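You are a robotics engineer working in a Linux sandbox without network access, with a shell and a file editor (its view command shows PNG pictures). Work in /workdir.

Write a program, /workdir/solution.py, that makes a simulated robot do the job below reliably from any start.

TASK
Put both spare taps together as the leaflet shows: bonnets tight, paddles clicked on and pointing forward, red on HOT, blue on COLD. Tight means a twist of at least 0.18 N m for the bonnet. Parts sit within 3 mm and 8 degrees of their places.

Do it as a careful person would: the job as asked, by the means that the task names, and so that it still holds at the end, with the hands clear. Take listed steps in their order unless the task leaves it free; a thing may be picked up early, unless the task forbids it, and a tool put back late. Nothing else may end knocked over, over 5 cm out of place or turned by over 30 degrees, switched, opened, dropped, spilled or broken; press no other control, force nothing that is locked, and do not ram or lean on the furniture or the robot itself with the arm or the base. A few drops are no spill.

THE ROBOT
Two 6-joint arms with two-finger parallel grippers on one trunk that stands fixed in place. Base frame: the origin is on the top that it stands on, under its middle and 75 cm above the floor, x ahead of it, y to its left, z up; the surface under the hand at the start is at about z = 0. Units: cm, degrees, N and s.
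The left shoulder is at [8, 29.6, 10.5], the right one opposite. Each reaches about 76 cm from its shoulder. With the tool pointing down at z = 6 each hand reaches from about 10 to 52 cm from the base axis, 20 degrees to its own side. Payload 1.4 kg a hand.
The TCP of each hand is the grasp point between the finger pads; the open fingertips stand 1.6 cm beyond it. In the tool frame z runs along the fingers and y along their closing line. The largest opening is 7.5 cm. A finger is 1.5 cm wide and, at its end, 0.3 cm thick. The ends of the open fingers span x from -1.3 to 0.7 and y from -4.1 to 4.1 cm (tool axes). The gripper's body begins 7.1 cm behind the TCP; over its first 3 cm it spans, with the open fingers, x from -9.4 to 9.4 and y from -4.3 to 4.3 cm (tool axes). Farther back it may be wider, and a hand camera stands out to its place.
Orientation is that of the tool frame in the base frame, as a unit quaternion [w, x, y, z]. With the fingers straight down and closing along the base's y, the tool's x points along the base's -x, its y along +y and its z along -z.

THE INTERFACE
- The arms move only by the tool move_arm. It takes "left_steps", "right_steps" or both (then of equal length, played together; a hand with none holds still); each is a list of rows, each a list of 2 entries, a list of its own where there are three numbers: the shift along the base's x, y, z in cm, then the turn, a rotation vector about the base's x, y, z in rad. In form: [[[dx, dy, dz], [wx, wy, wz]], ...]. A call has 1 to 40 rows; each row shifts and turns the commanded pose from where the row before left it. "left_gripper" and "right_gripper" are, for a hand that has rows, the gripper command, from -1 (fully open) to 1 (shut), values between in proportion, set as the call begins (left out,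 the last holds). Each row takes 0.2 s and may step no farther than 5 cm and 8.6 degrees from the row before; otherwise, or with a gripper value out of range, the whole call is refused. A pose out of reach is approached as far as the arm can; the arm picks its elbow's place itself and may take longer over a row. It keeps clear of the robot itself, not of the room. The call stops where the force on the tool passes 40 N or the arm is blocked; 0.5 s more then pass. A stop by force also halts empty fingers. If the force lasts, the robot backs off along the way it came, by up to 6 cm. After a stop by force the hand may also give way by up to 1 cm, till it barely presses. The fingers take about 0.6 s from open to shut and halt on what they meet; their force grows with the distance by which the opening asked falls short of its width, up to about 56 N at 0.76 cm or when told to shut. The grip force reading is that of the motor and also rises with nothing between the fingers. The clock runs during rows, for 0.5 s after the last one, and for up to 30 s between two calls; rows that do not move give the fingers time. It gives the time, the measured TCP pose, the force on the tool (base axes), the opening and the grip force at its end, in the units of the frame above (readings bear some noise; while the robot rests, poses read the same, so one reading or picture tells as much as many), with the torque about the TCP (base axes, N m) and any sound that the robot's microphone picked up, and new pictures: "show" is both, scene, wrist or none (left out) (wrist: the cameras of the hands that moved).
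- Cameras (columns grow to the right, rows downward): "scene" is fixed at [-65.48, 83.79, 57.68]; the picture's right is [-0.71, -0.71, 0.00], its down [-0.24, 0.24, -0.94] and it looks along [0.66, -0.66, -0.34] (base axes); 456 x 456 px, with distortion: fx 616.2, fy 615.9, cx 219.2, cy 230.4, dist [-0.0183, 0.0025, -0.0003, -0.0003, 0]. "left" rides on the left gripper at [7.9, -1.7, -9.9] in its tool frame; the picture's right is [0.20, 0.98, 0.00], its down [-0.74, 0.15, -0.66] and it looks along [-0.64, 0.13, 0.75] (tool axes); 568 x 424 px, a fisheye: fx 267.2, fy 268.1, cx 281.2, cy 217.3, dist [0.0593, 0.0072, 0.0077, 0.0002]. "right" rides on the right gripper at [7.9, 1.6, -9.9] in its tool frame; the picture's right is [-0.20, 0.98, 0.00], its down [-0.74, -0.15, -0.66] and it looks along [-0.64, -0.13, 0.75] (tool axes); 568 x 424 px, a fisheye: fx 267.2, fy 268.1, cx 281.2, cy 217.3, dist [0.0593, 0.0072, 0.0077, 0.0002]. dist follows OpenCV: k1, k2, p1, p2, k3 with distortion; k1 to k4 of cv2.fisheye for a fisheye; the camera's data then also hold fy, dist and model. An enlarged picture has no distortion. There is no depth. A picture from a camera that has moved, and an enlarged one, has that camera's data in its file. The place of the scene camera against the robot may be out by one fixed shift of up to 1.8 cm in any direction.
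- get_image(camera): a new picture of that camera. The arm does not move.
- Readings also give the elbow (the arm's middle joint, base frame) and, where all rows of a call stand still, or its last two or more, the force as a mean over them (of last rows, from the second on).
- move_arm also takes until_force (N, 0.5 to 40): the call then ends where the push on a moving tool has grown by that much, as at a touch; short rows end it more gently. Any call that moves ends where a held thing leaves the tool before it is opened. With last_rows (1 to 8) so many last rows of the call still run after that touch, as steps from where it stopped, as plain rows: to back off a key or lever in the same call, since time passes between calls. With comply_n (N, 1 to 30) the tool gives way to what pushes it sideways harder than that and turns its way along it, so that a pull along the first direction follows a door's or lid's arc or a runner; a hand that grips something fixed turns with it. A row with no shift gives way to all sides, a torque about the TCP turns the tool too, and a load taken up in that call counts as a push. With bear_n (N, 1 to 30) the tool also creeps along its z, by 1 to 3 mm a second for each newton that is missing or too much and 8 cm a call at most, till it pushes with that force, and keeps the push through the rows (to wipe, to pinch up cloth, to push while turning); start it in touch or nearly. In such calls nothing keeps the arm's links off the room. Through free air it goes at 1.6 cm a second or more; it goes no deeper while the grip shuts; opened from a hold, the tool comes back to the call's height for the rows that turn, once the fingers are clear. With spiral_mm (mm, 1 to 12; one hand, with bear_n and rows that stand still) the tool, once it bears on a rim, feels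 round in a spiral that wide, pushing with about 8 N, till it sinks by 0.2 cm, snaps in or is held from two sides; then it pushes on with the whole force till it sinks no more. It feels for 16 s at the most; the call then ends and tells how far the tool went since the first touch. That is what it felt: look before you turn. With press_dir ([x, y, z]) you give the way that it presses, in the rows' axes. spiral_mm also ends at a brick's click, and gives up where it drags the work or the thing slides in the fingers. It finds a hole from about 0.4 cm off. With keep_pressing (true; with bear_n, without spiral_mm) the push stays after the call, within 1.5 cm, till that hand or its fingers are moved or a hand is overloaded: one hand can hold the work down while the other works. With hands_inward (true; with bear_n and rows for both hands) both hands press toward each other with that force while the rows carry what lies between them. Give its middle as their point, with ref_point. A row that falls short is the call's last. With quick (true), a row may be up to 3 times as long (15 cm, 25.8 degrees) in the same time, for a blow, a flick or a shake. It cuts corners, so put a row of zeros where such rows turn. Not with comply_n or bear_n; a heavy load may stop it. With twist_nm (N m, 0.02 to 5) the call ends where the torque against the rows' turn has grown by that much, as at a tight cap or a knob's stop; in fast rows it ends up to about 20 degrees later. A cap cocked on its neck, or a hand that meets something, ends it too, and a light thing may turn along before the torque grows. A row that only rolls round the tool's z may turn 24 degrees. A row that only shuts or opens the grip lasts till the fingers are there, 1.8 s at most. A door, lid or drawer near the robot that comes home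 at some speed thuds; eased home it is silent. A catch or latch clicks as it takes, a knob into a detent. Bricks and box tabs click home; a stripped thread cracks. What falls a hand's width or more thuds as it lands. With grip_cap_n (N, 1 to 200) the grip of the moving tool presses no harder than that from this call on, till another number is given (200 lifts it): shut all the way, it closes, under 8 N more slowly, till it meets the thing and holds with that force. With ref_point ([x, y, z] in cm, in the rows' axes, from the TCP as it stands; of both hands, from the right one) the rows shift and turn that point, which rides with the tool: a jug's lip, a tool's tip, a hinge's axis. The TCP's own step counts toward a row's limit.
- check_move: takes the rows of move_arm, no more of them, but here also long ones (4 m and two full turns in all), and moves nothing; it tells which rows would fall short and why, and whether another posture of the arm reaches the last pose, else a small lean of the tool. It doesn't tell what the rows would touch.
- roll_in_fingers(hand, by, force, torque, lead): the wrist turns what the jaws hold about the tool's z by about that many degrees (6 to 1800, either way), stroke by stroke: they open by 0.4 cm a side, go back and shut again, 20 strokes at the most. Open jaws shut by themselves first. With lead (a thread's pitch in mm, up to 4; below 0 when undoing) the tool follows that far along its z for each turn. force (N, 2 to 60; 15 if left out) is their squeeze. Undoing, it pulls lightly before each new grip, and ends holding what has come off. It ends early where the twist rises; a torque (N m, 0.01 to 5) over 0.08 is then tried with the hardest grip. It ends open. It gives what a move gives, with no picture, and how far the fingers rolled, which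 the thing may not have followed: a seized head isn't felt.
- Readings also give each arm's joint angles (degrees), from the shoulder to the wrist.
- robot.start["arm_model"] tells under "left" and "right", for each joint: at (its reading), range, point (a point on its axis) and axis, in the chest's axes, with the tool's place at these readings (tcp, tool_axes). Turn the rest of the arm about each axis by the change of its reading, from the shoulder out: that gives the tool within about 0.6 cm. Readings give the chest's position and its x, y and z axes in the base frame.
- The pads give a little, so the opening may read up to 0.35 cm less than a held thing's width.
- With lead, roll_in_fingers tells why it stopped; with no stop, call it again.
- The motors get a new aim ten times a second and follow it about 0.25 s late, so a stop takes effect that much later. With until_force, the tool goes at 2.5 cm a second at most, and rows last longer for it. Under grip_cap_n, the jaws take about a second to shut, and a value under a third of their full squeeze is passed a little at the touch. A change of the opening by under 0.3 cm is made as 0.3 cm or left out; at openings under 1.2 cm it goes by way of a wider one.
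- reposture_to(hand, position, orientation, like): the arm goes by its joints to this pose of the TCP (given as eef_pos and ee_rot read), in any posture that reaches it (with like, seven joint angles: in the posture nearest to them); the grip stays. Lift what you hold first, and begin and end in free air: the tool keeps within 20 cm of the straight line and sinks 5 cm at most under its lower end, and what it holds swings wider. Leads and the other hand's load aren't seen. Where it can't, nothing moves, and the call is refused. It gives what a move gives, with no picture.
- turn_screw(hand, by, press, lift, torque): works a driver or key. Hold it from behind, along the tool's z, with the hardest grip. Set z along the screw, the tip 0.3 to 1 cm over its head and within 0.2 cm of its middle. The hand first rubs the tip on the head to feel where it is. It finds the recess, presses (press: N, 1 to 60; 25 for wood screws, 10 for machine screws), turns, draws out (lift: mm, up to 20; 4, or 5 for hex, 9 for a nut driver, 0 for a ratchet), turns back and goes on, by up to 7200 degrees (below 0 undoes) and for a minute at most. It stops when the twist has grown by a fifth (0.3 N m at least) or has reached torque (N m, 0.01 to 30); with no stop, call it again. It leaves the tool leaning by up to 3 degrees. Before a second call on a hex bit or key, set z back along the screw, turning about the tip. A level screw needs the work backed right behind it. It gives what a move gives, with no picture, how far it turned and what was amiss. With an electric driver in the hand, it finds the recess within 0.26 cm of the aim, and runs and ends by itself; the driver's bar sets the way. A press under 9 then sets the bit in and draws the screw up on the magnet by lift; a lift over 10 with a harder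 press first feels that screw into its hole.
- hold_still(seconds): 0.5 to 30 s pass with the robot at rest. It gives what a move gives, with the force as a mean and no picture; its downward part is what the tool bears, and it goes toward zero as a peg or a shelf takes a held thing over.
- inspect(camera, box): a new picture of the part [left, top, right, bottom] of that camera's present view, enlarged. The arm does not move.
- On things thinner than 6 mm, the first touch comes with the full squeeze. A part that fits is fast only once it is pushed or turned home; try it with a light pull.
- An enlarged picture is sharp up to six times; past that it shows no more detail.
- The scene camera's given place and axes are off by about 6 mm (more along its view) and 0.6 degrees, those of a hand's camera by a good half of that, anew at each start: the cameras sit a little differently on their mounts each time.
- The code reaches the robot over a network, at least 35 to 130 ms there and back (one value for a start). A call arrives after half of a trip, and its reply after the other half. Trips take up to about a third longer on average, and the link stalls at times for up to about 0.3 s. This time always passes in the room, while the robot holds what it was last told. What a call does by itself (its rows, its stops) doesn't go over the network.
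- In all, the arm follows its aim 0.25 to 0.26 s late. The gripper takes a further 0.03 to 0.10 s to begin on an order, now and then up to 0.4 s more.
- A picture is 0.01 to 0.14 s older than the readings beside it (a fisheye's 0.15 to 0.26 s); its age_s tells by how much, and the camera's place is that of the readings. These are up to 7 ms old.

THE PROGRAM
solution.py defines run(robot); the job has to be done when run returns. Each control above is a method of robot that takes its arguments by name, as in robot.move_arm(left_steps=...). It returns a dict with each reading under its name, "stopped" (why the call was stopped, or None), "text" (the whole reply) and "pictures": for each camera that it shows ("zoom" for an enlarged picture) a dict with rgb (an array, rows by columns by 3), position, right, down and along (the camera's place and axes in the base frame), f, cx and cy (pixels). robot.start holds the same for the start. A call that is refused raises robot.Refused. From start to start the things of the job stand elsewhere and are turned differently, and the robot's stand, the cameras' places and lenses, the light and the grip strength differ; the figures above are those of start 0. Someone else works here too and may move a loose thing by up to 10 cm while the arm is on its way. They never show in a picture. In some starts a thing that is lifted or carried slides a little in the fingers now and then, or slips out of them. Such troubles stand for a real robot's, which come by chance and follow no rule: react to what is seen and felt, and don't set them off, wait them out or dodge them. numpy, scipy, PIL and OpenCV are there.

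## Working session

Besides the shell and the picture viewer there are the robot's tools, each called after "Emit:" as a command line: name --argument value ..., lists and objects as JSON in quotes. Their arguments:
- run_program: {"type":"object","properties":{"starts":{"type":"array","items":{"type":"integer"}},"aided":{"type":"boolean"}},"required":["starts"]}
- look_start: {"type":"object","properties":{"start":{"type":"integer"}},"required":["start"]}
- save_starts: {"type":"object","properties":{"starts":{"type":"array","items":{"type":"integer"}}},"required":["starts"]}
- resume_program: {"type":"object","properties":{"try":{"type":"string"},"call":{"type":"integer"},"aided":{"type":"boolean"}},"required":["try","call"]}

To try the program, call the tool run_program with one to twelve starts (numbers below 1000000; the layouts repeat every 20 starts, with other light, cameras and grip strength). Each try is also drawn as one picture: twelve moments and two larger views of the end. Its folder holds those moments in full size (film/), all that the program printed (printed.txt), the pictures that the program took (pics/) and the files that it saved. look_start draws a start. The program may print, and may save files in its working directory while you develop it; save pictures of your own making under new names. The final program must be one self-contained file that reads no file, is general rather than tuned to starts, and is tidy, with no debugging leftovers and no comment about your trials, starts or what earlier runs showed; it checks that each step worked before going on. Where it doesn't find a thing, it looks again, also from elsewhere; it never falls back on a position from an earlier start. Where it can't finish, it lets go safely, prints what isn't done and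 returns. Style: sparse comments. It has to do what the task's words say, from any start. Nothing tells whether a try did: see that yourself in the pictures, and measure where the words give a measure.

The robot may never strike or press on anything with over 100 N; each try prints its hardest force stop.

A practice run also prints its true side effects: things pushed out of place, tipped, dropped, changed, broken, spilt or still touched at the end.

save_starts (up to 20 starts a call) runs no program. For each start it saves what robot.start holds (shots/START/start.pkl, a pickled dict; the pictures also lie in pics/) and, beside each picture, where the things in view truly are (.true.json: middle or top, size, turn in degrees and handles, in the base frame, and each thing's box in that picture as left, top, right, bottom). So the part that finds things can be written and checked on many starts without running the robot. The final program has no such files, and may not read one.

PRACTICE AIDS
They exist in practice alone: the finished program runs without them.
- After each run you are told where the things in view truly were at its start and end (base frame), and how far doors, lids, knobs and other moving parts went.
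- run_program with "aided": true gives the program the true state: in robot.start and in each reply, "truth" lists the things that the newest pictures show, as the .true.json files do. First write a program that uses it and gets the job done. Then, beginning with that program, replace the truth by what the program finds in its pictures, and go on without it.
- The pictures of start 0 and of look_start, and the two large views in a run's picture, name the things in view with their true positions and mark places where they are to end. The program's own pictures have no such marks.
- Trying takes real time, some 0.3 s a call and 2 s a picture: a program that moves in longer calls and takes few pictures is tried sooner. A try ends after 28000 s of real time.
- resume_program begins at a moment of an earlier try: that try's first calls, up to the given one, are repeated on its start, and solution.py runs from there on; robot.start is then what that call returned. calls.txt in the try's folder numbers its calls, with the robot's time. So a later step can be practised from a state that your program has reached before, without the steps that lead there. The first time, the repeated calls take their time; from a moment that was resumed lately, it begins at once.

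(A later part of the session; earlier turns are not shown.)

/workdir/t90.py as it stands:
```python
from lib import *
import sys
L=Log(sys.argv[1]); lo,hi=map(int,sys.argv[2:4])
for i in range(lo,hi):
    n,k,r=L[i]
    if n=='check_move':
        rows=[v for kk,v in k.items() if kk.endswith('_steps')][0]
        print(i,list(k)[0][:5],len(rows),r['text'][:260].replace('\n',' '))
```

```bash
cd /workdir && cat src/h_job.py
```

```text
# ---------------------------------------------------------------- looking round

FRAMES = ([88, 2, 296, 210], [272, 2, 480, 210], [180, 150, 388, 358])


class Explorer:
    """Moves the arms about, keeps them calibrated, and finds the parts."""

    def __init__(self, robot):
        self.link = Link(robot)
        self.arms = [Arm(self.link, name) for name in ("right", "left")]
        self.calibration = Calibration(self.arms)
        self.scene = Scene(self.calibration)
        self.router = Router(self.scene)
        self.sightings = {arm: 0 for arm in self.arms}
        self.sweeps = 0
        self.lost = None  # where a part that has gone missing was last

    def perch(self, arm, swing, radius=21.0, z=16.0, roll=0):
        """An upright pose, swung by so many degrees toward the other arm."""
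        return arm.unpolar(np.r_[-arm.side * swing * DEG, radius, z, roll * DEG, 0, 0, 0])

    def park(self, arm):
        goal = self.perch(arm, -22, z=14.5)
        if norm(arm.pose[:3, 3] - goal[:3, 3]) > 3:
            arm.move(self.router.route(arm, goal, arm.opening))

    def travel(self, arm, goal, opening=None):
        for other in self.arms:
            if other is not arm:
                self.park(other)
        arm.move(self.router.route(arm, goal, max(arm.opening, opening or 0)), rest=2, opening=opening)

    def rise(self, arm, by=HOVER):
        arm.move(arm.line(self.scene.above(arm, arm.pose, by)))

    def learn(self, arm):
        """Corrects the arm's model by a look at the board."""
        self.calibration.forget_nudge(arm)
        view, landmarks = arm.look(), self.scene.landmarks()
        blocks = arm.load
        see = functools.partial(self.calibration.see_board, arm, view, landmarks, blocks)
        if any(self.sightings.values()):
            settled = self.sightings[arm] > 1
            fitted = (settled and see()) or see(swivel(view, landmarks, self.scene.board, 22 if settled else 45, blocks))
        else:
            match, guess = find_labels(view, (28, -5), (12, 35))
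            if match < 0.5:
                return False
            self.calibration.place = np.r_[guess[:2, 3], heading(guess[:3, 0])]
            fitted = see(guess)
        self.sightings[arm] += fitted
        self.follow_holder(view, blocks)
        return fitted

    def follow_holder(self, view, blocks):
        """Finds the holder anew if its labels are not where they were."""
        labels, holder = Shape([LABELS]), self.scene.holder
        agreement = view.agreement(labels, holder, blocks + self.scene.blocks()[1:])
        if len(agreement) > 90 and agreement.mean() < 0.3:
            match, guess = find_labels(view, holder[:2, 3], (12, 12))
            if match > 0.5:
                T = fit([view], labels, guess, [0.5, 0.5, 0.001, 0.001, 0.001, 0.05], (6, 4, 3, 2), blocks)[0]
                self.scene.holder_on_board = inv(self.scene.board) @ T

    def check_camera(self, arm):
        """Finds how the camera sits on the hand, with the table behind the open fingers."""
        for swing in (-10, 10, -25, 25):
            arm.move(arm.arc(arm.pose, self.perch(arm, swing, z=14.5)), rest=2, opening=7.5)
            views = [arm.look()] + [arm.zoom(apply(arm.pose, (0, s * 3.75, 0.3)), 2.4) for s in (1, -1)]
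            if self.calibration.see_fingers(arm, views) > 0.4:
                return
        raise Trouble(f"the {arm.name} camera does not show the fingers")

    def find_board(self):
        for arm in self.arms:
            for swing in (45, 20, 65, -5, -25):
                arm.move(arm.arc(arm.pose, self.perch(arm, swing)), rest=2)
                if self.learn(arm):
                    return
            arm.move(arm.arc(arm.pose, self.perch(arm, -10, z=14.5)))
        raise Trouble("the tap holder is nowhere to be seen")

    def calibrate(self):
        if not any(self.sightings.values()):
            for arm in self.arms:
                self.check_camera(arm)
            self.find_board()
        for arm in self.arms:
            x, y, _ = apply(self.scene.holder, (-3.5, 0, 0))
            point = np.array([x, np.clip(y, arm.base[1] - 26, arm.base[1] + 26), 0])
            for roll in (0, 35, -35, 15, -15, 50, -50):
                goal = self.router.lookout(arm, point, roll * DEG) if self.sightings[arm] < 3 else None
                if goal is not None:
                    self.travel(arm, goal)
                    self.learn(arm)
        self.calibration.fix_board()

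    def sweep(self, cells, least):
        """Yields enlarged views till they have covered the cells, as far as the cameras can."""
        options, roll = [], (0, 30, -30, 55, -55)[self.sweeps % 5]
        self.sweeps += 1
        perches = [(swing, 20.5, 16) for swing in range(-45, 91, 15)] + [(swing, 28, 14.5) for swing in range(-45, 76, 15)]
        for arm, perch in itertools.product(self.arms, perches):
            T = self.perch(arm, *perch, roll)
            if arm.reaches(T) and self.scene.room(arm, T, self.scene.obstacles(), finger_sweep(0.0, 7.5)) > 1:
                view = View(arm.lens, T @ arm.mount(), placed(T, hand_solids(7.5)))
                uv = view.project(cells)
                shown = ~hidden(cells, view.eye, view.blocks + self.scene.blocks(), 0.4)
                options.append((arm, T, [shown & np.all((uv > np.add(f[:2], 12)) & (uv < np.subtract(f[2:], 12)), 1) for f in FRAMES]))
        unseen, chosen = np.ones(len(cells), bool), []
        while options:
            arm, T, covers = max(options, key=lambda option: (np.any(option[2], 0) & unseen).sum())
            frames = [f for f, cover in zip(FRAMES, covers) if (cover & unseen).sum() >= least]
            if not frames:
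                break
            chosen.append((arm, T, frames))
            unseen &= ~np.any(covers, 0)
        chosen.sort(key=lambda c: (-c[0].side, c[0].polar(c[1])[0]))
        for arm, T, frames in chosen:
            self.travel(arm, T, 7.5)
            self.learn(arm)
            for frame in frames:
                yield arm.enlarge(frame)

    def zone(self, beyond=0):
        """Points a little above the board and the table round it."""
        x, y = np.meshgrid(np.arange(-15 - beyond, 13.5, 1.5), np.arange(-33 - beyond, 41 + beyond, 1.5))
        cells = apply(self.scene.board, np.c_[x.ravel(), y.ravel(), np.zeros(x.size)])
        cells[:, 2] = self.scene.floor(cells) + 0.8
        return cells[~self.scene.on_robot(cells) & ((cells[:, 2] < PLATE_TOP) | (beyond > 0))]

    def survey(self, cells, least, wanted=None, count=0):
        """Maps the parts among the cells, or stops when it knows of so many of a wanted kind."""
        for view in self.sweep(cells, least):
            for thing in sight(view, self.scene, wanted):
                self.scene.enter(thing, close=False)
            if wanted and len(self.scene.likeliest(wanted, count)) == count:
                return

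    def glance(self, arm, point):
        """Brings the map up to date round a point below the hand."""
        view = arm.zoom(point, 5.5)
        view.blocks += arm.load
        for thing in sight(view, self.scene):
            if thing.score > thing.kind.least + 0.05 and norm(thing.middle - point) < 14:
                former = [relocate(view, self.scene, t, 0.6) for t in self.scene.things if t.same(thing)]
                self.scene.enter(strongest([thing, *former]), close=True)

    def relocate(self, arm, thing, reach):
        """Measures a part below the hand anew. One that has gone is struck off the map."""
        seen = relocate(arm.zoom(thing.middle, thing.kind.radius + reach + 0.6), self.scene, thing, reach)
        if seen is None:
            self.scene.things.remove(thing)
            self.scene.ghosts.append(thing)
            self.lost = thing.middle
            raise Trouble(f"the {thing.kind.name} is not where it was")
        thing.T = seen.T


# ---------------------------------------------------------------- the job

# The camera is unsure of a soft or wiry part's distance, so tries at fitting it aim a little nearer and farther.
ASIDES = {CUP: (0.04, 0.1, -0.03), SPRING: (0, 0.15, -0.15)}


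def off_rim(G):
    """A pose raised till the fingertips clear the taps' rims."""
    return shifted(G, max(0, RIM + 0.15 - apply(G, FINGERTIP)[:, 2].min()) * UP)


class Job(Explorer):
    def __init__(self, robot):
        super().__init__(robot)
        self.tight = set()
        self.disturbed = set()  # taps from which a part has been lifted again
        self.setbacks, self.patience = 0, 50

    def due(self):
        return next(filter(self.scene.lacking, KINDS.values()), None)

    def plan(self, kind, source=None):
        return Plan(self.scene, self.arms, kind, self.scene.lacking(kind), source, self.setbacks)

    def choose(self, things, arm=None):
        plans = [(self.plan(thing.kind, thing), thing) for thing in things]
        try:
            return simplest(lambda relays: [plan.pickup(arm, thing, relays) for plan, thing in plans])
        except Trouble:
            for thing in things:
                thing.misses += 2
            raise

    def take(self, kind):
        """Picks up the part of a kind that is easiest to get onto a tap."""
        _, arm, G, _, _, thing = self.choose(self.scene.likeliest(kind, len(self.scene.lacking(kind))))
        self.travel(arm, self.scene.above(arm, G), kind.gape)
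        self.learn(arm)
        self.glance(arm, thing.middle)
        thing = next(filter(thing.same, self.scene.things), None)
        if thing is None:
            raise Trouble(f"what looked like a {kind.name} is something else")
        self.relocate(arm, thing, 0.5)
        _, _, G, held, _, _ = self.choose([thing], arm)
        if np.abs(gap(arm.pose, self.scene.above(arm, G)) * [1, 1, 1, 8, 8, 8]).max() > 1:
            self.travel(arm, self.scene.above(arm, G))
            self.learn(arm)
        grasp = inv(thing.T) @ G
        thing.misses += 1
        arm.move(between(arm.pose, shifted(G, LOW_HOVER * UP)) + [shifted(G, 2 * UP)])
        self.relocate(arm, thing, 0.4)
        self.grasp(arm, thing.T @ grasp, held)
        self.scene.things.remove(thing)
        self.lift(arm)

    def grasp(self, arm, G, held):
        """Lowers the open fingers round a part and shuts them."""
        kind = held.kind
        if arm.lower([shifted(G, 1.3 * UP), G], 5) > 0.45:
            raise Trouble(f"something is in the way of the fingers at the {kind.name}")
        arm.settle(G, 0.12)
        arm.close(kind.force)
        if not arm.grips(kind):
            raise Trouble(f"the fingers missed the {kind.name}")
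        arm.held = Thing(kind, shifted(held.T, gap(arm.pose, G)[:3] * [1, 0, 1]))

    def lift(self, arm):
        find_held(arm.eye_load(), arm, lifted=False)
        self.rise(arm)

    def put_down(self, step):
        arm, kind, T = step.arm, step.held.kind, step.G @ step.held.T
        spot = self.scene.grounded(apply(T, kind.middle))
        self.travel(arm, self.scene.above(arm, step.G))
        self.learn(arm)
        self.glance(arm, spot)
        if any(norm((t.middle - spot)[:2]) < t.kind.radius / 2 + kind.radius + 0.5 for t in self.scene.loose()):
            raise Trouble(f"the place for the {kind.name} is taken")
        find_held(arm.eye_load(), arm, lifted=True)
        G = T @ inv(arm.held.T)
        if not arm.grips(kind) or arm.lower([shifted(G, 3 * UP), shifted(G, 0.8 * UP), shifted(G, -0.15 * UP)], 3) > 1.5:
            raise Trouble(f"the {kind.name} could not be put down")
        arm.open(kind.gape)
        self.scene.enter(Thing(kind, kind.settled(T[:3, :3], spot), evidence=200), close=True)
        self.rise(arm)

    def set_aside(self, arm):
        plan = Plan(self.scene, self.arms, arm.held.kind, TAPS, setbacks=self.setbacks)
        self.put_down(simplest(lambda relays: [plan.putdown(arm, arm.held, -1)]))

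    def sight_tap(self, arm, name, tap):
        """Measures the held part and the tap below it in one view. Gives the tap's pose."""
        kind = arm.held.kind
        low, high = apply(tap, 5.8 * UP), apply(arm.pose @ arm.held.T, kind.middle * [1, 1, 2])
        view = arm.zoom((low + high) / 2, 0.36 * norm(high - low) + 1.6)
        if not (arm.grips(kind) and find_held(view, arm, lifted=True)):
            arm.held.misses += 2
            raise Trouble(f"the {kind.name} does not sit in the fingers as it should")
        tap = find_tap(view, self.scene, name, shifted(tap, -tap[2, 3] * UP), arm.load)
        if tap is None:
            raise Trouble(f"the {name} tap is not to be seen")
        return tap

    def insert(self, step):
        """Brings the held part over its tap, by sight, lowers it till it is guided, and lets go."""
        arm, kind, name = step.arm, step.held.kind, step.tap
        turned = (inv(self.scene.tap(name)) @ step.G @ step.held.T)[:3, :3]
        aside = ASIDES.get(kind.shape, (0, 0, 0))[arm.held.misses % 3] * tool_turn(yaw_of(step.G))[:, 0]

        def over(height):
            return shifted(tap @ pose(turned, height * UP) @ inv(arm.held.T), aside)

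        def guided():
            T = inv(tap) @ arm.pose @ arm.held.T
            return T[2, 3] < kind.guided and (kind.shape.wiry or angle(T[:3, 2], UP) < 9 * DEG)

        tap, self.link.snapped = self.scene.tap(name), False
        start = over(kind.entry + 0.7)
        self.travel(arm, self.scene.above(arm, start, 1.2) if kind.round else shifted(start, 3.0 * arm.side * start[:3, 1]))
        self.learn(arm)
        tap = self.sight_tap(arm, name, self.scene.tap(name))
        if norm(gap(start, over(kind.entry))[3:]) > 12 * DEG:
            arm.held.misses += 1
            raise Trouble(f"the {kind.name} has swung in the fingers")
        if name in self.disturbed:
            self.audit(arm, name, tap)
        self.disturbed.add(name)
        arm.move(arm.line(over(kind.entry + 0.45)) + [over(kind.aim)])
        arm.settle(over(kind.aim))
        for tolerance in (0.055, 0.07, 0.085, 0.1) if kind.round else ():
            tap = self.sight_tap(arm, name, tap)
            miss = gap(over(kind.aim) @ arm.held.T, arm.pose @ arm.held.T)
            if norm(miss[:2]) < tolerance and norm(miss[3:5]) < 2 * DEG:
                break
            arm.move(arm.line(over(kind.aim)))
        arm.lower([over(kind.aim - 0.25), off_rim(over(kind.release))], enough=0.25)
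        if kind.firm and arm.held.misses and not guided():
            arm.play([], rest=3, bear_n=8, spiral_mm=3.5, press_dir=[0, 0, -1])
        if not (find_held(arm.eye_load(), arm, lifted=True, blocks=self.scene.mouth(name, tap)) and guided()):
            arm.held.misses += 1
            raise Trouble(f"the {kind.name} did not go onto the {name} tap")
        if not kind.round:
            self.click(arm)
        self.lost = tap[:3, 3]
        arm.open(kind.gape)
        self.rise(arm, max(2.5, kind.entry + 0.5 - kind.release))
        if not self.check_tap(arm if abs(pitch_of(arm.pose)) < 25 * DEG else self.visit(name, kind.gape), kind, name):
            raise Trouble(f"the {kind.name} is not on the {name} tap")

    def audit(self, arm, name, tap):
        """Makes sure that the part last fitted to a tap has not come off with another."""
        fitted = self.scene.fitted[name]
        self.disturbed.discard(name)
        if not fitted or fitted[-1].shape is BONNET:
            return
        kind = fitted.pop()
        top = apply(tap, min(kind.seat + kind.height, 8.0) * UP)
        view = arm.zoom(top, kind.radius + 1.4)
        view.blocks += arm.load
        if not (hidden(top[None], view.eye, view.blocks, 0.2)[0] or find_on_tap(view, self.scene, kind, name, tap)):
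            self.lost = tap[:3, 3]
            raise Trouble(f"the {kind.name} has come off the {name} tap")
        fitted.append(kind)

    def click(self, arm):
        """Presses a paddle till it is heard to snap on."""
        for force in (20, 26, 32):
            arm.move([shifted(arm.pose, -d * UP) for d in np.arange(0.3, 2.5, 0.3)], rest=0, until_force=force)
            if self.link.snapped:
                return
        arm.held.misses += 1
        raise Trouble("the paddle did not click on")

    def sits(self, kind, T):
        """Whether a part at T, in its tap's axes, is down and upright; a paddle also clicked on and pointing forward."""
        down = T[2, 3] < (kind.seat + 1.2 if kind.shape is CUP else kind.guided)
        upright = angle(T[:3, 2], UP) < (10 if kind.firm else 16) * DEG
        return down and upright and (kind.round or (self.link.snapped and abs(heading(-T[:3, 0])) < 7 * DEG))

    def check_tap(self, arm, kind, name):
        """Looks for a part on the tap below the hand. Books it if it sits well, else takes it off again."""
        tap = self.scene.tap(name)
        view = arm.zoom(apply(tap, (-kind.middle[0], 0, 7.8 + (not kind.round))), kind.radius + 1.4)
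        found = find_tap(view, self.scene, name, tap, placed(self.scene.seat(kind, name, kind.release), kind.shape.solids))
        tap = found if found is not None and kind.round else tap
        seen = find_on_tap(view, self.scene, kind, name, tap)
        if seen is None:
            return False
        self.lost = None
        if self.sits(kind, inv(tap) @ seen.T):
            self.scene.fitted[name].append(kind)
            self.disturbed.discard(name)
            return True
        self.disturbed.add(name)
        R = tool_turn(yaw_of(arm.pose))
        G = off_rim(pose(R, apply(seen.T, kind.grips[0] * UP) - 1.15 * R[:, 2]))
        self.lost = tap[:3, 3]
        self.grasp(arm, G, Thing(kind, pose(align(R.T @ seen.T[:3, 2], R.T @ seen.T[:3, 2] * [1, 0, 1])) @ inv(G) @ seen.T))
        self.lost, arm.held.misses = None, 3
        self.lift(arm)
        return True

    def visit(self, name, gape, roll=0.0):
        """Brings the nearer hand over a tap. Gives its arm."""
        foot = self.scene.tap(name)[:3, 3]
        arm = min(self.arms, key=lambda arm: norm(foot - arm.base))
        self.travel(arm, self.scene.above(arm, pose(tool_turn(heading(foot - arm.base) + roll), foot + 10.5 * UP), 2.0), gape)
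        self.learn(arm)
        return arm

    def screw(self, name):
        """Turns a bonnet down its thread, stroke by stroke, and tightens it."""
        kind, gape = KINDS["bonnet"], 4.8
        arm = self.visit(name, gape, 100 * DEG)
        swing = heading(self.scene.tap(name)[:3, 3] - arm.base)

        def measure():
            return find_bonnet(arm.zoom(apply(tap, 7.4 * UP), 2.9), name, tap)

        def grasp(roll):
            return pose(tool_turn(swing + roll * DEG), apply(tap, (height + 2.6) * UP))

        def stroke(degrees, step, sink=0.0):
            n = int(abs(degrees) / step) + 1
            return [shifted(about(tap, -degrees * t * DEG * UP) @ arm.pose, -sink * t * UP) for t in np.arange(1, n + 1) / n]

        tap = self.scene.tap(name)
        tap, height = measure()
        arm.lower([shifted(grasp(100), 1.8 * UP), grasp(100)], 6)
        for _ in range(9):
            tap, height = measure()
            arm.settle(grasp(100), 0.08)
            arm.close(kind.force)
            if not arm.grips(kind):
                raise Trouble(f"the fingers missed the {name} bonnet")
            if height > 6.62:
                stopped = arm.move(stroke(200, 7), rest=0, bear_n=6, twist_nm=0.25)["stopped"]
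            else:
                stopped = arm.move(stroke(200, 7, 0.16), rest=0, twist_nm=0.15)["stopped"]
            arm.open(gape)
            arm.move(arm.arc(arm.pose, grasp(40 if stopped else 100)))
            if stopped:
                break
        else:
            raise Trouble(f"the {name} bonnet does not run home")
        tap, height = measure()
        arm.settle(grasp(40), 0.08)
        arm.close(45)
        if height > kind.seat + 0.2:
            arm.move(stroke(-60, 7))
            raise Trouble(f"the {name} bonnet binds above its seat")
        stops = []
        while len(stops) < 4 and stops[-2:] != [True, True]:
            stops.append(bool(arm.move(stroke(45, 2.5), rest=0, twist_nm=0.45)["stopped"]))
        arm.open(gape)
        self.rise(arm, 3.5)
        if stops[-2:] != [True, True]:
            raise Trouble(f"the {name} bonnet is not tight yet")
        self.tight.add(name)

    def search(self, kind):
        """Looks for a missing part round where it was last; if none is left on the map, all over."""
        taps, cells = self.scene.lacking(kind), self.zone(9)
        lost, self.lost = self.lost, None
        if len(self.scene.likeliest(kind, 2)) >= len(taps):
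            return
        if lost is not None:
            for name in taps:
                if norm((self.scene.tap(name)[:3, 3] - lost)[:2]) < 4 and self.check_tap(self.visit(name, kind.gape), kind, name):
                    return
            self.survey(cells[norm((cells - lost)[:, :2]) < 15], 5, kind, len(taps))
        if not self.scene.likeliest(kind, 1):
            self.survey(cells, 4, kind, 1)
        if not self.scene.likeliest(kind, 1):
            if not any(self.check_tap(self.visit(name, kind.gape), kind, name) for name in taps):
                self.scene.ghosts = []
                for thing in self.scene.things:
                    thing.misses = 0
                raise Trouble(f"no {kind.name} is to be had")

    def fit(self):
        """Gets one more part onto a tap."""
        kind, done = self.due(), len(self.scene.built())
        for _ in range(14):
            arm = next((arm for arm in self.arms if arm.held), None)
            if arm and (arm.held.kind is not kind or arm.held.misses > 2):
                self.set_aside(arm)
            elif arm:
                plan = self.plan(kind)
                step = simplest(lambda relays: [plan.onward(arm, arm.held, relays if relays < 3 else -1)])
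                (self.insert if step.tap else self.put_down)(step)
            elif self.lost is not None or not self.scene.likeliest(kind, 1):
                self.search(kind)
            else:
                self.take(kind)
            if len(self.scene.built()) > done:
                return
        raise Trouble(f"the {kind.name} does not get to a tap")

    def recover(self):
        """Frees the hands after a step went wrong. A part that is still held stays so."""
        for arm in self.arms:
            if arm.held:
                arm.play([], rest=5)
                if not arm.grips(arm.held.kind):
                    self.lost, arm.held = arm.pose[:3, 3], None
            if arm.shut and not arm.held:
                arm.open(arm.opening + 1.3)
            if arm.pose[2, 3] < 12:
                arm.play(arm.rows(arm.line(self.scene.above(arm, arm.pose))))

    def insist(self, action, *arguments):
        for self.setbacks in range(max(min(self.patience, 16), 4)):
            try:
                if self.setbacks:
                    self.recover()
                return action(*arguments)
            except Trouble as trouble:
                self.patience -= 1
                print(f"{trouble}; trying again")
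        raise Trouble("too many setbacks")

    def assemble(self):
        self.insist(self.calibrate)
        self.insist(self.survey, self.zone(), 8)
        while self.due() and self.patience > 0:
            self.insist(self.fit)
            for name in TAPS:
                if KINDS["bonnet"] in self.scene.fitted[name] and name not in self.tight:
                    self.insist(self.screw, name)

    def leave(self):
        """Puts down whatever is still held and takes the hands away."""
        self.recover()
        for arm in self.arms:
            if arm.held:
                self.set_aside(arm)
            self.park(arm)

    def undone(self):
        missing = [f"{kind.name} on {name}" for kind in KINDS.values() for name in self.scene.lacking(kind)]
        return missing + [f"bonnet tight on {name}" for name in TAPS if name not in self.tight]


def run(robot):
    job = Job(robot)
    for stage in (job.assemble, functools.partial(job.insist, job.leave)):
        try:
            stage()
        except Trouble as trouble:
            print(f"giving up: {trouble}")
    print("not done: " + ", ".join(job.undone()) if job.undone() else "both taps are put together")
```

```bash
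cd /workdir && timeout 100 python3 t90.py 035_start379 448 506 | cut -c1-300 | head -70; cat t51.py; cat dev.py
```

```text
448 left_ 4 left hand would fall short: row 2, 3, 4 (row 2: the arm would meet the robot's body; short by 4.6 cm and 0.0 degrees; no clear posture reaches the last pose from here; it does with the tool turned by [11.0, 28.0, 0.0] degrees about the base axes)
449 left_ 4 left hand would fall short: row 2, 3, 4 (row 2: the arm would meet the robot's body; short by 2.4 cm and 0.0 degrees; no clear posture reaches the last pose from here; it does with the tool turned by [11.0, 27.0, 8.0] degrees about the base axes)
450 left_ 4 left hand would fall short: row 1, 2, 3, 4 (row 1: the arm would meet the robot's body; short by 3.3 cm and 23.0 degrees; no clear posture reaches the last pose from here; it does with the tool turned by [11.0, 27.0, -8.0] degrees about the base axes)
451 left_ 4 left hand would fall short: row 2, 3, 4 (row 2: the arm would meet the robot's body; short by 3.2 cm and 0.0 degrees; no clear posture reaches the last pose from here; it does with the tool turned by [9.0, 24.0, 15.0] degrees about the base axes)
452 left_ 4 left hand would fall short: row 1, 2, 3, 4 (row 1: the arm would meet the robot's body; short by 4.0 cm and 28.0 degrees; no clear posture reaches the last pose from here; it does with the tool turned by [10.0, 24.0, -15.0] degrees about the base axes)
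453 left_ 4 left hand would fall short: row 2, 3, 4 (row 2: the arm would meet the robot's body; short by 3.7 cm and 0.0 degrees; no clear posture reaches the last pose from here; it does with the tool turned by [2.0, 15.0, 0.0] degrees about the base axes)
454 left_ 4 left hand would fall short: row 1, 2, 3, 4 (row 1: the arm would meet the robot's body; short by 5.1 cm and 12.0 degrees; no clear posture reaches the last pose from here; it does with the tool turned by [-12.0, 28.0, 0.0] degrees about the base axes)
455 left_ 4 left hand would fall short: row 2, 3, 4 (row 2: the arm would meet the robot's body; short by 4.3 cm and 0.0 degrees; no clear posture reaches the last pose from here; it does with the tool turned by [18.0, 24.0, 0.0] degrees about the base axes)
456 left_ 4 left hand would fall short: row 2, 3, 4 (row 2: the arm would meet the robot's body; short by 0.6 cm and 0.0 degrees; no clear posture reaches the last pose from here; it does with the tool turned by [2.0, 14.0, 4.0] degrees about the base axes)
457 left_ 4 left hand would fall short: row 1, 2, 3, 4 (row 1: the arm would meet the robot's body; short by 2.7 cm and 18.0 degrees; no clear posture reaches the last pose from here; it does with the tool turned by [3.0, 29.0, -8.0] degrees about the base axes)
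458 left_ 4 left hand would fall short: row 1, 2, 3, 4 (row 1: the arm would meet the robot's body; short by 4.6 cm and 11.0 degrees; no clear posture reaches the last pose from here; it does with the tool turned by [-12.0, 27.0, -6.0] degrees about the base axes)
459 left_ 4 left hand would fall short: row 1, 2, 3, 4 (row 1: the arm would meet the robot's body; short by 5.2 cm and 13.0 degrees; no clear posture reaches the last pose from here; it does with the tool turned by [-12.0, 27.0, 5.0] degrees about the base axes)
460 left_ 4 left hand would fall short: row 2, 3, 4 (row 2: the arm would meet the robot's body; short by 3.1 cm and 0.0 degrees; no clear posture reaches the last pose from here)
461 left_ 4 left hand would fall short: row 1, 2, 3, 4 (row 1: the arm would meet the robot's body; short by 0.5 cm and 4.0 degrees; no clear posture reaches the last pose from here; it does with the tool turned by [9.0, 12.0, -4.0] degrees about the base axes)
462 left_ 4 left hand would fall short: row 3, 4 (row 3: the arm would meet the robot's body; short by 1.5 cm and 5.0 degrees; no clear posture reaches the last pose from here; it does with the tool turned by [1.0, 13.0, 8.0] degrees about the base axes)
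463 left_ 4 left hand would fall short: row 1, 2, 3, 4 (row 1: the arm would meet the robot's body; short by 3.8 cm and 24.0 degrees; no clear posture reaches the last pose from here; it does with the tool turned by [3.0, 26.0, -15.0] degrees about the base axes)
464 left_ 4 left hand would fall short: row 2, 3, 4 (row 2: the arm would meet the robot's body; short by 3.5 cm and 0.0 degrees; no clear posture reaches the last pose from here)
465 left_ 4 left hand would fall short: row 1, 2, 3, 4 (row 1: the arm would meet the robot's body; short by 4.6 cm and 8.0 degrees; no clear posture reaches the last pose from here; it does with the tool turned by [9.0, 12.0, 4.0] degrees about the base axes)
466 left_ 4 left hand would fall short: row 1, 2, 3, 4 (row 1: the arm would meet the robot's body; short by 5.6 cm and 17.0 degrees; no clear posture reaches the last pose from here; it does with the tool turned by [3.0, 30.0, 0.0] degrees about the base axes)
467 left_ 4 left hand would fall short: row 2, 3, 4 (row 2: the arm would meet the robot's body; short by 4.6 cm and 0.0 degrees; no clear posture reaches the last pose from here; it does with the tool turned by [11.0, 28.0, 0.0] degrees about the base axes)
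468 left_ 4 left hand would fall short: row 2, 3, 4 (row 2: the arm would meet the robot's body; short by 2.4 cm and 0.0 degrees; no clear posture reaches the last pose from here; it does with the tool turned by [11.0, 27.0, 8.0] degrees about the base axes)
469 left_ 4 left hand would fall short: row 1, 2, 3, 4 (row 1: the arm would meet the robot's body; short by 3.3 cm and 23.0 degrees; no clear posture reaches the last pose from here; it does with the tool turned by [11.0, 27.0, -8.0] degrees about the base axes)
470 left_ 4 left hand would fall short: row 2, 3, 4 (row 2: the arm would meet the robot's body; short by 3.2 cm and 0.0 degrees; no clear posture reaches the last pose from here; it does with the tool turned by [9.0, 24.0, 15.0] degrees about the base axes)
471 left_ 4 left hand would fall short: row 1, 2, 3, 4 (row 1: the arm would meet the robot's body; short by 4.0 cm and 28.0 degrees; no clear posture reaches the last pose from here; it does with the tool turned by [10.0, 24.0, -15.0] degrees about the base axes)
472 left_ 4 left hand would fall short: row 2, 3, 4 (row 2: the arm would meet the robot's body; short by 3.7 cm and 0.0 degrees; no clear posture reaches the last pose from here; it does with the tool turned by [2.0, 15.0, 0.0] degrees about the base axes)
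473 left_ 4 left hand would fall short: row 1, 2, 3, 4 (row 1: the arm would meet the robot's body; short by 5.1 cm and 12.0 degrees; no clear posture reaches the last pose from here; it does with the tool turned by [-12.0, 28.0, 0.0] degrees about the base axes)
474 left_ 4 left hand would fall short: row 2, 3, 4 (row 2: the arm would meet the robot's body; short by 4.3 cm and 0.0 degrees; no clear posture reaches the last pose from here; it does with the tool turned by [18.0, 24.0, 0.0] degrees about the base axes)
475 left_ 4 left hand would fall short: row 2, 3, 4 (row 2: the arm would meet the robot's body; short by 0.6 cm and 0.0 degrees; no clear posture reaches the last pose from here; it does with the tool turned by [2.0, 14.0, 4.0] degrees about the base axes)
476 left_ 4 left hand would fall short: row 1, 2, 3, 4 (row 1: the arm would meet the robot's body; short by 2.7 cm and 18.0 degrees; no clear posture reaches the last pose from here; it does with the tool turned by [3.0, 29.0, -8.0] degrees about the base axes)
477 left_ 4 left hand would fall short: row 1, 2, 3, 4 (row 1: the arm would meet the robot's body; short by 4.6 cm and 11.0 degrees; no clear posture reaches the last pose from here; it does with the tool turned by [-12.0, 27.0, -6.0] degrees about the base axes)
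478 left_ 4 left hand would fall short: row 1, 2, 3, 4 (row 1: the arm would meet the robot's body; short by 5.2 cm and 13.0 degrees; no clear posture reaches the last pose from here; it does with the tool turned by [-12.0, 27.0, 5.0] degrees about the base axes)
479 left_ 4 left hand would fall short: row 2, 3, 4 (row 2: the arm would meet the robot's body; short by 3.1 cm and 0.0 degrees; no clear posture reaches the last pose from here)
480 left_ 4 left hand would fall short: row 1, 2, 3, 4 (row 1: the arm would meet the robot's body; short by 0.5 cm and 4.0 degrees; no clear posture reaches the last pose from here; it does with the tool turned by [9.0, 12.0, -4.0] degrees about the base axes)
481 left_ 4 left hand would fall short: row 3, 4 (row 3: the arm would meet the robot's body; short by 1.5 cm and 5.0 degrees; no clear posture reaches the last pose from here; it does with the tool turned by [1.0, 13.0, 8.0] degrees about the base axes)
482 left_ 4 left hand would fall short: row 1, 2, 3, 4 (row 1: the arm would meet the robot's body; short by 3.8 cm and 24.0 degrees; no clear posture reaches the last pose from here; it does with the tool turned by [3.0, 26.0, -15.0] degrees about the base axes)
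483 left_ 4 left hand would fall short: row 2, 3, 4 (row 2: the arm would meet the robot's body; short by 3.5 cm and 0.0 degrees; no clear posture reaches the last pose from here)
484 left_ 4 left hand would fall short: row 1, 2, 3, 4 (row 1: the arm would meet the robot's body; short by 4.6 cm and 8.0 degrees; no clear posture reaches the last pose from here; it does with the tool turned by [9.0, 12.0, 4.0] degrees about the base axes)
485 left_ 4 left hand would fall short: row 1, 2, 3, 4 (row 1: the arm would meet the robot's body; short by 5.6 cm and 17.0 degrees; no clear posture reaches the last pose from here; it does with the tool turned by [3.0, 30.0, 0.0] degrees about the base axes)
486 right 4 every row is in reach
487 left_ 4 left hand would fall short: row 2, 3, 4 (row 2: the arm would meet the robot's body; short by 4.6 cm and 0.0 degrees; no clear posture reaches the last pose from here; it does with the tool turned by [11.0, 28.0, 0.0] degrees about the base axes)
488 left_ 4 left hand would fall short: row 2, 3, 4 (row 2: the arm would meet the robot's body; short by 2.4 cm and 0.0 degrees; no clear posture reaches the last pose from here; it does with the tool turned by [11.0, 27.0, 8.0] degrees about the base axes)
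489 left_ 4 left hand would fall short: row 1, 2, 3, 4 (row 1: the arm would meet the robot's body; short by 3.3 cm and 23.0 degrees; no clear posture reaches the last pose from here; it does with the tool turned by [11.0, 27.0, -8.0] degrees about the base axes)
490 left_ 4 left hand would fall short: row 2, 3, 4 (row 2: the arm would meet the robot's body; short by 3.2 cm and 0.0 degrees; no clear posture reaches the last pose from here; it does with the tool turned by [9.0, 24.0, 15.0] degrees about the base axes)
491 left_ 4 left hand would fall short: row 1, 2, 3, 4 (row 1: the arm would meet the robot's body; short by 4.0 cm and 28.0 degrees; no clear posture reaches the last pose from here; it does with the tool turned by [10.0, 24.0, -15.0] degrees about the base axes)
492 left_ 4 left hand would fall short: row 2, 3, 4 (row 2: the arm would meet the robot's body; short by 3.7 cm and 0.0 degrees; no clear posture reaches the last pose from here; it does with the tool turned by [2.0, 15.0, 0.0] degrees about the base axes)
493 left_ 4 left hand would fall short: row 1, 2, 3, 4 (row 1: the arm would meet the robot's body; short by 5.1 cm and 12.0 degrees; no clear posture reaches the last pose from here; it does with the tool turned by [-12.0, 28.0, 0.0] degrees about the base axes)
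494 left_ 4 left hand would fall short: row 2, 3, 4 (row 2: the arm would meet the robot's body; short by 4.3 cm and 0.0 degrees; no clear posture reaches the last pose from here; it does with the tool turned by [18.0, 24.0, 0.0] degrees about the base axes)
495 left_ 4 left hand would fall short: row 2, 3, 4 (row 2: the arm would meet the robot's body; short by 0.6 cm and 0.0 degrees; no clear posture reaches the last pose from here; it does with the tool turned by [2.0, 14.0, 4.0] degrees about the base axes)
496 left_ 4 left hand would fall short: row 1, 2, 3, 4 (row 1: the arm would meet the robot's body; short by 2.7 cm and 18.0 degrees; no clear posture reaches the last pose from here; it does with the tool turned by [3.0, 29.0, -8.0] degrees about the base axes)
497 left_ 4 left hand would fall short: row 1, 2, 3, 4 (row 1: the arm would meet the robot's body; short by 4.6 cm and 11.0 degrees; no clear posture reaches the last pose from here; it does with the tool turned by [-12.0, 27.0, -6.0] degrees about the base axes)
498 left_ 4 left hand would fall short: row 1, 2, 3, 4 (row 1: the arm would meet the robot's body; short by 5.2 cm and 13.0 degrees; no clear posture reaches the last pose from here; it does with the tool turned by [-12.0, 27.0, 5.0] degrees about the base axes)
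499 left_ 4 left hand would fall short: row 2, 3, 4 (row 2: the arm would meet the robot's body; short by 3.1 cm and 0.0 degrees; no clear posture reaches the last pose from here)
500 left_ 4 left hand would fall short: row 1, 2, 3, 4 (row 1: the arm would meet the robot's body; short by 0.5 cm and 4.0 degrees; no clear posture reaches the last pose from here; it does with the tool turned by [9.0, 12.0, -4.0] degrees about the base axes)
501 left_ 4 left hand would fall short: row 3, 4 (row 3: the arm would meet the robot's body; short by 1.5 cm and 5.0 degrees; no clear posture reaches the last pose from here; it does with the tool turned by [1.0, 13.0, 8.0] degrees about the base axes)
502 left_ 4 left hand would fall short: row 1, 2, 3, 4 (row 1: the arm would meet the robot's body; short by 3.8 cm and 24.0 degrees; no clear posture reaches the last pose from here; it does with the tool turned by [3.0, 26.0, -15.0] degrees about the base axes)
503 left_ 4 left hand would fall short: row 2, 3, 4 (row 2: the arm would meet the robot's body; short by 3.5 cm and 0.0 degrees; no clear posture reaches the last pose from here)
504 left_ 4 left hand would fall short: row 1, 2, 3, 4 (row 1: the arm would meet the robot's body; short by 4.6 cm and 8.0 degrees; no clear posture reaches the last pose from here; it does with the tool turned by [9.0, 12.0, 4.0] degrees about the base axes)
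505 left_ 4 left hand would fall short: row 1, 2, 3, 4 (row 1: the arm would meet the robot's body; short by 5.6 cm and 17.0 degrees; no clear posture reaches the last pose from here; it does with the tool turned by [3.0, 30.0, 0.0] degrees about the base axes)
from t19 import *
def chain_of(j,t,taps):
    sc=j.scene; K=t.kind; o=''; t0=time.time()
    for _ in range(4):
        P=Plan(sc,j.arms,K,taps,t)
        try:
            s=simplest(lambda r:[P.pickup(None,t,r)]); nx=simplest(lambda r:[P.onward(s.arm,s.held,r)])
        except Trouble: return o+'FAIL %.0fs'%(time.time()-t0)
        o+=f'{s.cost:.1f} '+show(s)+'>'+show(nx)+' '
        if nx.tap: return o+nx.tap+' %.0fs'%(time.time()-t0)
        T=nx.G@s.held.T; t=Thing(K,K.settled(T[:3,:3],sc.grounded(apply(T,K.middle))))
    return o+'LOOP'
if __name__=='__main__':
  n=int(sys.argv[1]); K=next(k for nm,k in KINDS.items() if sys.argv[2] in nm); lean=K.leans[int(sys.argv[3])]; rng=np.random.default_rng(n)
  j=setup(n); sc=j.scene; order=list(KINDS.values()); i=min(order.index(K),4)
  sc.things=[t for t in sc.things if order.index(t.kind)>i or (i==4 and t.kind is not K and not t.kind.round)]
  for nm in TAPS: sc.fitted[nm]=order[:i]
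  for _ in range(int(sys.argv[4])):
    p=apply(sc.board,(rng.uniform(-13,9),rng.uniform(-30,36),0)); yaw=rng.uniform(-180,180); tap=['HOT','COLD'][int(p[1]<sc.board[1,3])]
    t=Thing(K,K.resting(turn(yaw*DEG*UP)@turn([0,lean,0]),sc.grounded(p)))
    if norm((sc.obstacles()[sc.obstacles()[:,2]>.6]-t.middle)[:,:2]).min()<K.radius: continue
    print(n,np.round(p[:2]),round(yaw),tap,chain_of(j,t,[tap]),flush=True)

# ---------------------------------------------------------------- DEV
import pickle, time, traceback
np.set_printoptions(precision=2, suppress=True, linewidth=200)
LOG = []
TRACE = open("trace.txt", "w"); BLOB = open("blob.bin", "wb")
NOW = {"t": 0.0, "calls": 0, "job": None}
def say(*a):
    TRACE.write(f"[{len(LOG) - 1} c{NOW['calls']} {NOW['t']:.0f}s] " + " ".join(f"{x:.2f}" if isinstance(x, float) else str(x) for x in a) + "\n"); TRACE.flush()
_print = print
def print(*a, **k):
    say("PRINT", *a); _print(f"{NOW['t']:.0f}s", *[str(x)[:90] for x in a], **k)
def _pack(reply):
    r = dict(reply); pics = {}
    for k, p in (r.get("pictures") or {}).items():
        p = dict(p); png = cv2.imencode(".png", np.ascontiguousarray(p.pop("rgb")), [cv2.IMWRITE_PNG_COMPRESSION, 1])[1]
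        p["at"] = (BLOB.tell(), len(png)); BLOB.write(png.tobytes()); BLOB.flush(); pics[k] = p
    r["pictures"] = pics
    return r
_call = Link.call
def _logged(self, name, **k):
    if not LOG: LOG.append(("start", {}, _pack(self.robot.start)))
    NOW["calls"] += 1
    try:
        r = _call(self, name, **k)
    except Trouble as e:
        LOG.append(("refused", k, {"why": str(e), "pictures": {}})); say("REFUSED", e); raise
    LOG.append((name, k, _pack(r)))
    NOW["t"] = self.last["time_s"]
    if r.get("stopped") or r.get("heard"): say("  stop/heard:", str(r.get("stopped"))[:70], r.get("heard"))
    return r
Link.call = _logged
def note(tag, **k):
    LOG.append(("note", dict(k, tag=tag), {"pictures": {}}))
_view = Arm.view
def _noted(self, picture):
    v = _view(self, picture)
    if picture is not self.lens:
        v.index = len(LOG) - 1
        LOG[-1][2]["view"] = dict(arm=self.name, T=v.T.copy(), tool=self.pose, x=self.x.copy(), opening=self.opening, q=self.joints, read=self.read_pose, t=self.link.last['time_s'], held=self.held and (self.held.kind.name, self.held.T.copy()), state=NOW["job"] and _state(NOW["job"], False), drawn=[])
    return v
Arm.view = _noted
def _draw(view, name, T):
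    LOG[view.index][2]["view"]["drawn"].append((name, T.copy()))
_see = Calibration.see_board
def _seen(self, arm, view, shape, blocks=(), guess=None):
    before = view.T.copy(); ok = _see(self, arm, view, shape, blocks, guess)
    e = gap(before @ inv(arm.mount()), arm.pose); ag = view.agreement(shape, self.board, blocks)
    LOG[view.index][2]["view"].update(T=view.T.copy(), tool=arm.pose, x=arm.x.copy(), board=self.board, ok=ok, moved=e, support=ag.mean(), n=len(ag))
    say("  board", view.index, arm.name, ok, float(ag.mean()), len(ag), "moved mm/deg", e[:3] * 10, e[3:] / DEG)
    return ok
Calibration.see_board = _seen
def _pack_thing(t): return t and (t.kind.name, t.T.copy(), t.score, t.evidence, t.trust, t.misses)
def _unpack_thing(p):
    if not p: return None
    t = Thing(KINDS[p[0]], p[1], p[2], p[3]); t.trust, t.misses = p[4:]; return t
def _state(job, full=True):
    s = dict(place=job.calibration.place.copy(), things=[_pack_thing(t) for t in job.scene.things], fitted={n: [k.name for k in l] for n, l in job.scene.fitted.items()}, hob=job.scene.holder_on_board.copy())
    if full:
        s.update(x=[a.x for a in job.arms], held=[_pack_thing(a.held) for a in job.arms], shut=[a.shut for a in job.arms], P=job.calibration.P, tight=job.tight, calls=NOW["calls"],
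                 last={k: v for k, v in job.link.last.items() if k != "pictures"}, start=NOW["start"], sweeps=job.sweeps, lost=job.lost)
    return s
def _restore(job, s):
    job.calibration.place = s["place"]; job.scene.things = [_unpack_thing(t) for t in s["things"]]; job.scene.holder_on_board = s["hob"]
    job.scene.fitted = {n: [KINDS[k] for k in l] for n, l in s["fitted"].items()}
    if "x" in s:
        job.calibration.P = s["P"]; job.tight = s["tight"]; job.sweeps = s["sweeps"]; job.lost = s["lost"]; job.link.last.update(s["last"]); NOW["calls"] = s["calls"]
        for a, x, h, sh in zip(job.arms, s["x"], s["held"], s["shut"]): a.x, a.held, a.shut = x, _unpack_thing(h), sh; job.sightings[a] = 5
def _lean(T): return round(float(angle(T[:3, 2], UP) / DEG))
def _desc(t): return t and f"{t.kind.name} {t.middle} lean {_lean(t.T)} yaw {heading(t.T[:3, 0] if abs(t.T[2, 2]) > .5 else t.T[:3, 2]) / DEG:.0f} sc {t.score:.2f}"
def _wrap(owner, name, before=None, after=None):
    f = owner[name] if isinstance(owner, dict) else getattr(owner, name)
    def g(*a, **k):
        if before: before(*a, **k)
        r = f(*a, **k)
        if after: after(r, *a, **k)
        return r
    if isinstance(owner, dict): owner[name] = g
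    else: setattr(owner, name, g)
_G = globals()
def _ck(job, action, *a):
    NOW["job"] = job; pickle.dump(_state(job), open(f"ck{NOW['calls']}.pkl", "wb")); say("==== insist", action.__name__, [job.due().name] if action.__name__ == "fit" else [x for x in a if not isinstance(x, np.ndarray)])
_wrap(Job, "insist", _ck)
_wrap(Job, "survey", None, lambda r, job, *a, **k: [say("  map", _desc(t), "trust", round(t.trust)) for t in job.scene.things])
def _step(s): return f"{s.arm.name} cost {s.cost:.1f} G {s.G[:3, 3]} yaw {yaw_of(s.G) / DEG:.0f} pitch {pitch_of(s.G) / DEG:.0f} {s.tap or ''}"
_wrap(Job, "choose", None, lambda r, *a, **k: say(" choose", _step(r), _desc(r.source)))
_wrap(Job, "insert", lambda job, step: say(" insert", _step(step)))
_wrap(Job, "put_down", lambda job, step: say(" put_down", _step(step)))
_wrap(Job, "recover", lambda job: say(" recover"))
_wrap(Job, "search", lambda job, kind, *a: say(" search", kind.name))
def _after_relocate(r, view, scene, thing, reach):
    say("  relocate", view.index, _desc(r), r and (r.middle - thing.middle) * 10); _draw(view, thing.kind.name, (r or thing).T)
_wrap(_G, "relocate", None, _after_relocate)
def _after_sight(r, view, scene, *a):
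    for t in r: _draw(view, t.kind.name, t.T)
    say("  sight", view.index, "; ".join(f"{t.kind.name} {t.score:.2f}" for t in r))
_wrap(_G, "sight", None, _after_sight)
def _before_held(view, arm, *a, **k): NOW["held"] = arm.held.T.copy()
def _after_held(r, view, arm, *a, **k):
    T = arm.held.T; d = gap(pose(p=apply(NOW["held"], arm.held.kind.middle)) @ pose(NOW["held"][:3, :3]), pose(p=arm.held.middle) @ pose(T[:3, :3]))
    say("  held", view.index, r, float(arm.held.score), "open", arm.opening, "mid", arm.held.middle, "moved", (arm.held.middle - apply(NOW["held"], arm.held.kind.middle)) * 10, rotvec(T[:3, :3] @ NOW["held"][:3, :3].T) / DEG); _draw(view, arm.held.kind.name, arm.pose @ T)
_wrap(_G, "find_held", _before_held, _after_held)
def _after_tap(r, view, scene, name, tap, *a):
    arm = next(a for a in NOW["job"].arms if a.name == LOG[view.index][2]["view"]["arm"])
    if r is None:
        say("  tap", view.index, name, "NONE"); _draw(view, "tap", tap); return
    say("  tap", view.index, name, "moved", (r - tap)[:3, 3] * 10, "part", arm.held and (inv(r) @ arm.pose @ arm.held.T)[:3, 3] * 10, "lean", arm.held and (arm.pose @ arm.held.T)[:2, 2] / DEG); _draw(view, "tap", r)
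_wrap(_G, "find_tap", None, _after_tap)
def _after_bonnet(r, view, name, tap):
    say("  bonnet", view.index, name, "moved", (r[0] - tap)[:3, 3] * 10, "height", float(r[1])); _draw(view, "tap", r[0]); _draw(view, "bonnet", shifted(r[0], r[1] * UP))
_wrap(_G, "find_bonnet", None, _after_bonnet)
def _after_on(r, view, scene, kind, name, tap):
    say("  on_tap", view.index, r and ((inv(tap) @ r.T)[:3, 3], round(float(r.score), 2), "lean", _lean(r.T), "yaw", round(float(heading(-(inv(tap) @ r.T)[:3, 0]) / DEG), 1)))
    if r: _draw(view, kind.name, r.T)
_wrap(_G, "find_on_tap", None, _after_on)
_wrap(Arm, "lower", None, lambda r, arm, *a, **k: say("  lower left", float(r), "z", float(arm.pose[2, 3]), "F", arm.reading("contact_force")))
_wrap(Arm, "close", None, lambda r, arm, *a, **k: say("  close", arm.opening, arm.reading("finger_force"), "F", arm.reading("contact_force")))
def _before_ease(arm, asked):
    if 77 * DEG < arm.joints[3] < asked - 2 * DEG: say("  WRIST STOP", arm.name, arm.joints / DEG, "asked", float(asked / DEG), "offset", float(arm.x[3] / DEG))
_wrap(Arm, "ease_wrist", _before_ease)
def resume(robot, path):
    s = pickle.load(open(path, "rb")); NOW["start"] = s["start"]
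    class R: start = s["start"]
    job = Job(R); job.link.robot = robot; _restore(job, s); NOW["job"] = job
    LOG.append(("start", {}, _pack(s["start"])))
    job.calibrate = lambda: None; first = job.survey
    def survey(*a, **k): job.survey = first
    if s["things"] or any(s["fitted"].values()): job.survey = survey
    return job
def dev_run(body, robot):
    t0 = time.time(); c0 = time.process_time(); NOW["start"] = robot.start
    try:
        body(robot)
    except Exception:
        say(traceback.format_exc()); _print(traceback.format_exc()[-600:])
    finally:
        print("real", round(time.time() - t0), "cpu", round(time.process_time() - c0), "calls", NOW["calls"])
        pickle.dump(LOG, open("log.pkl", "wb"))
```

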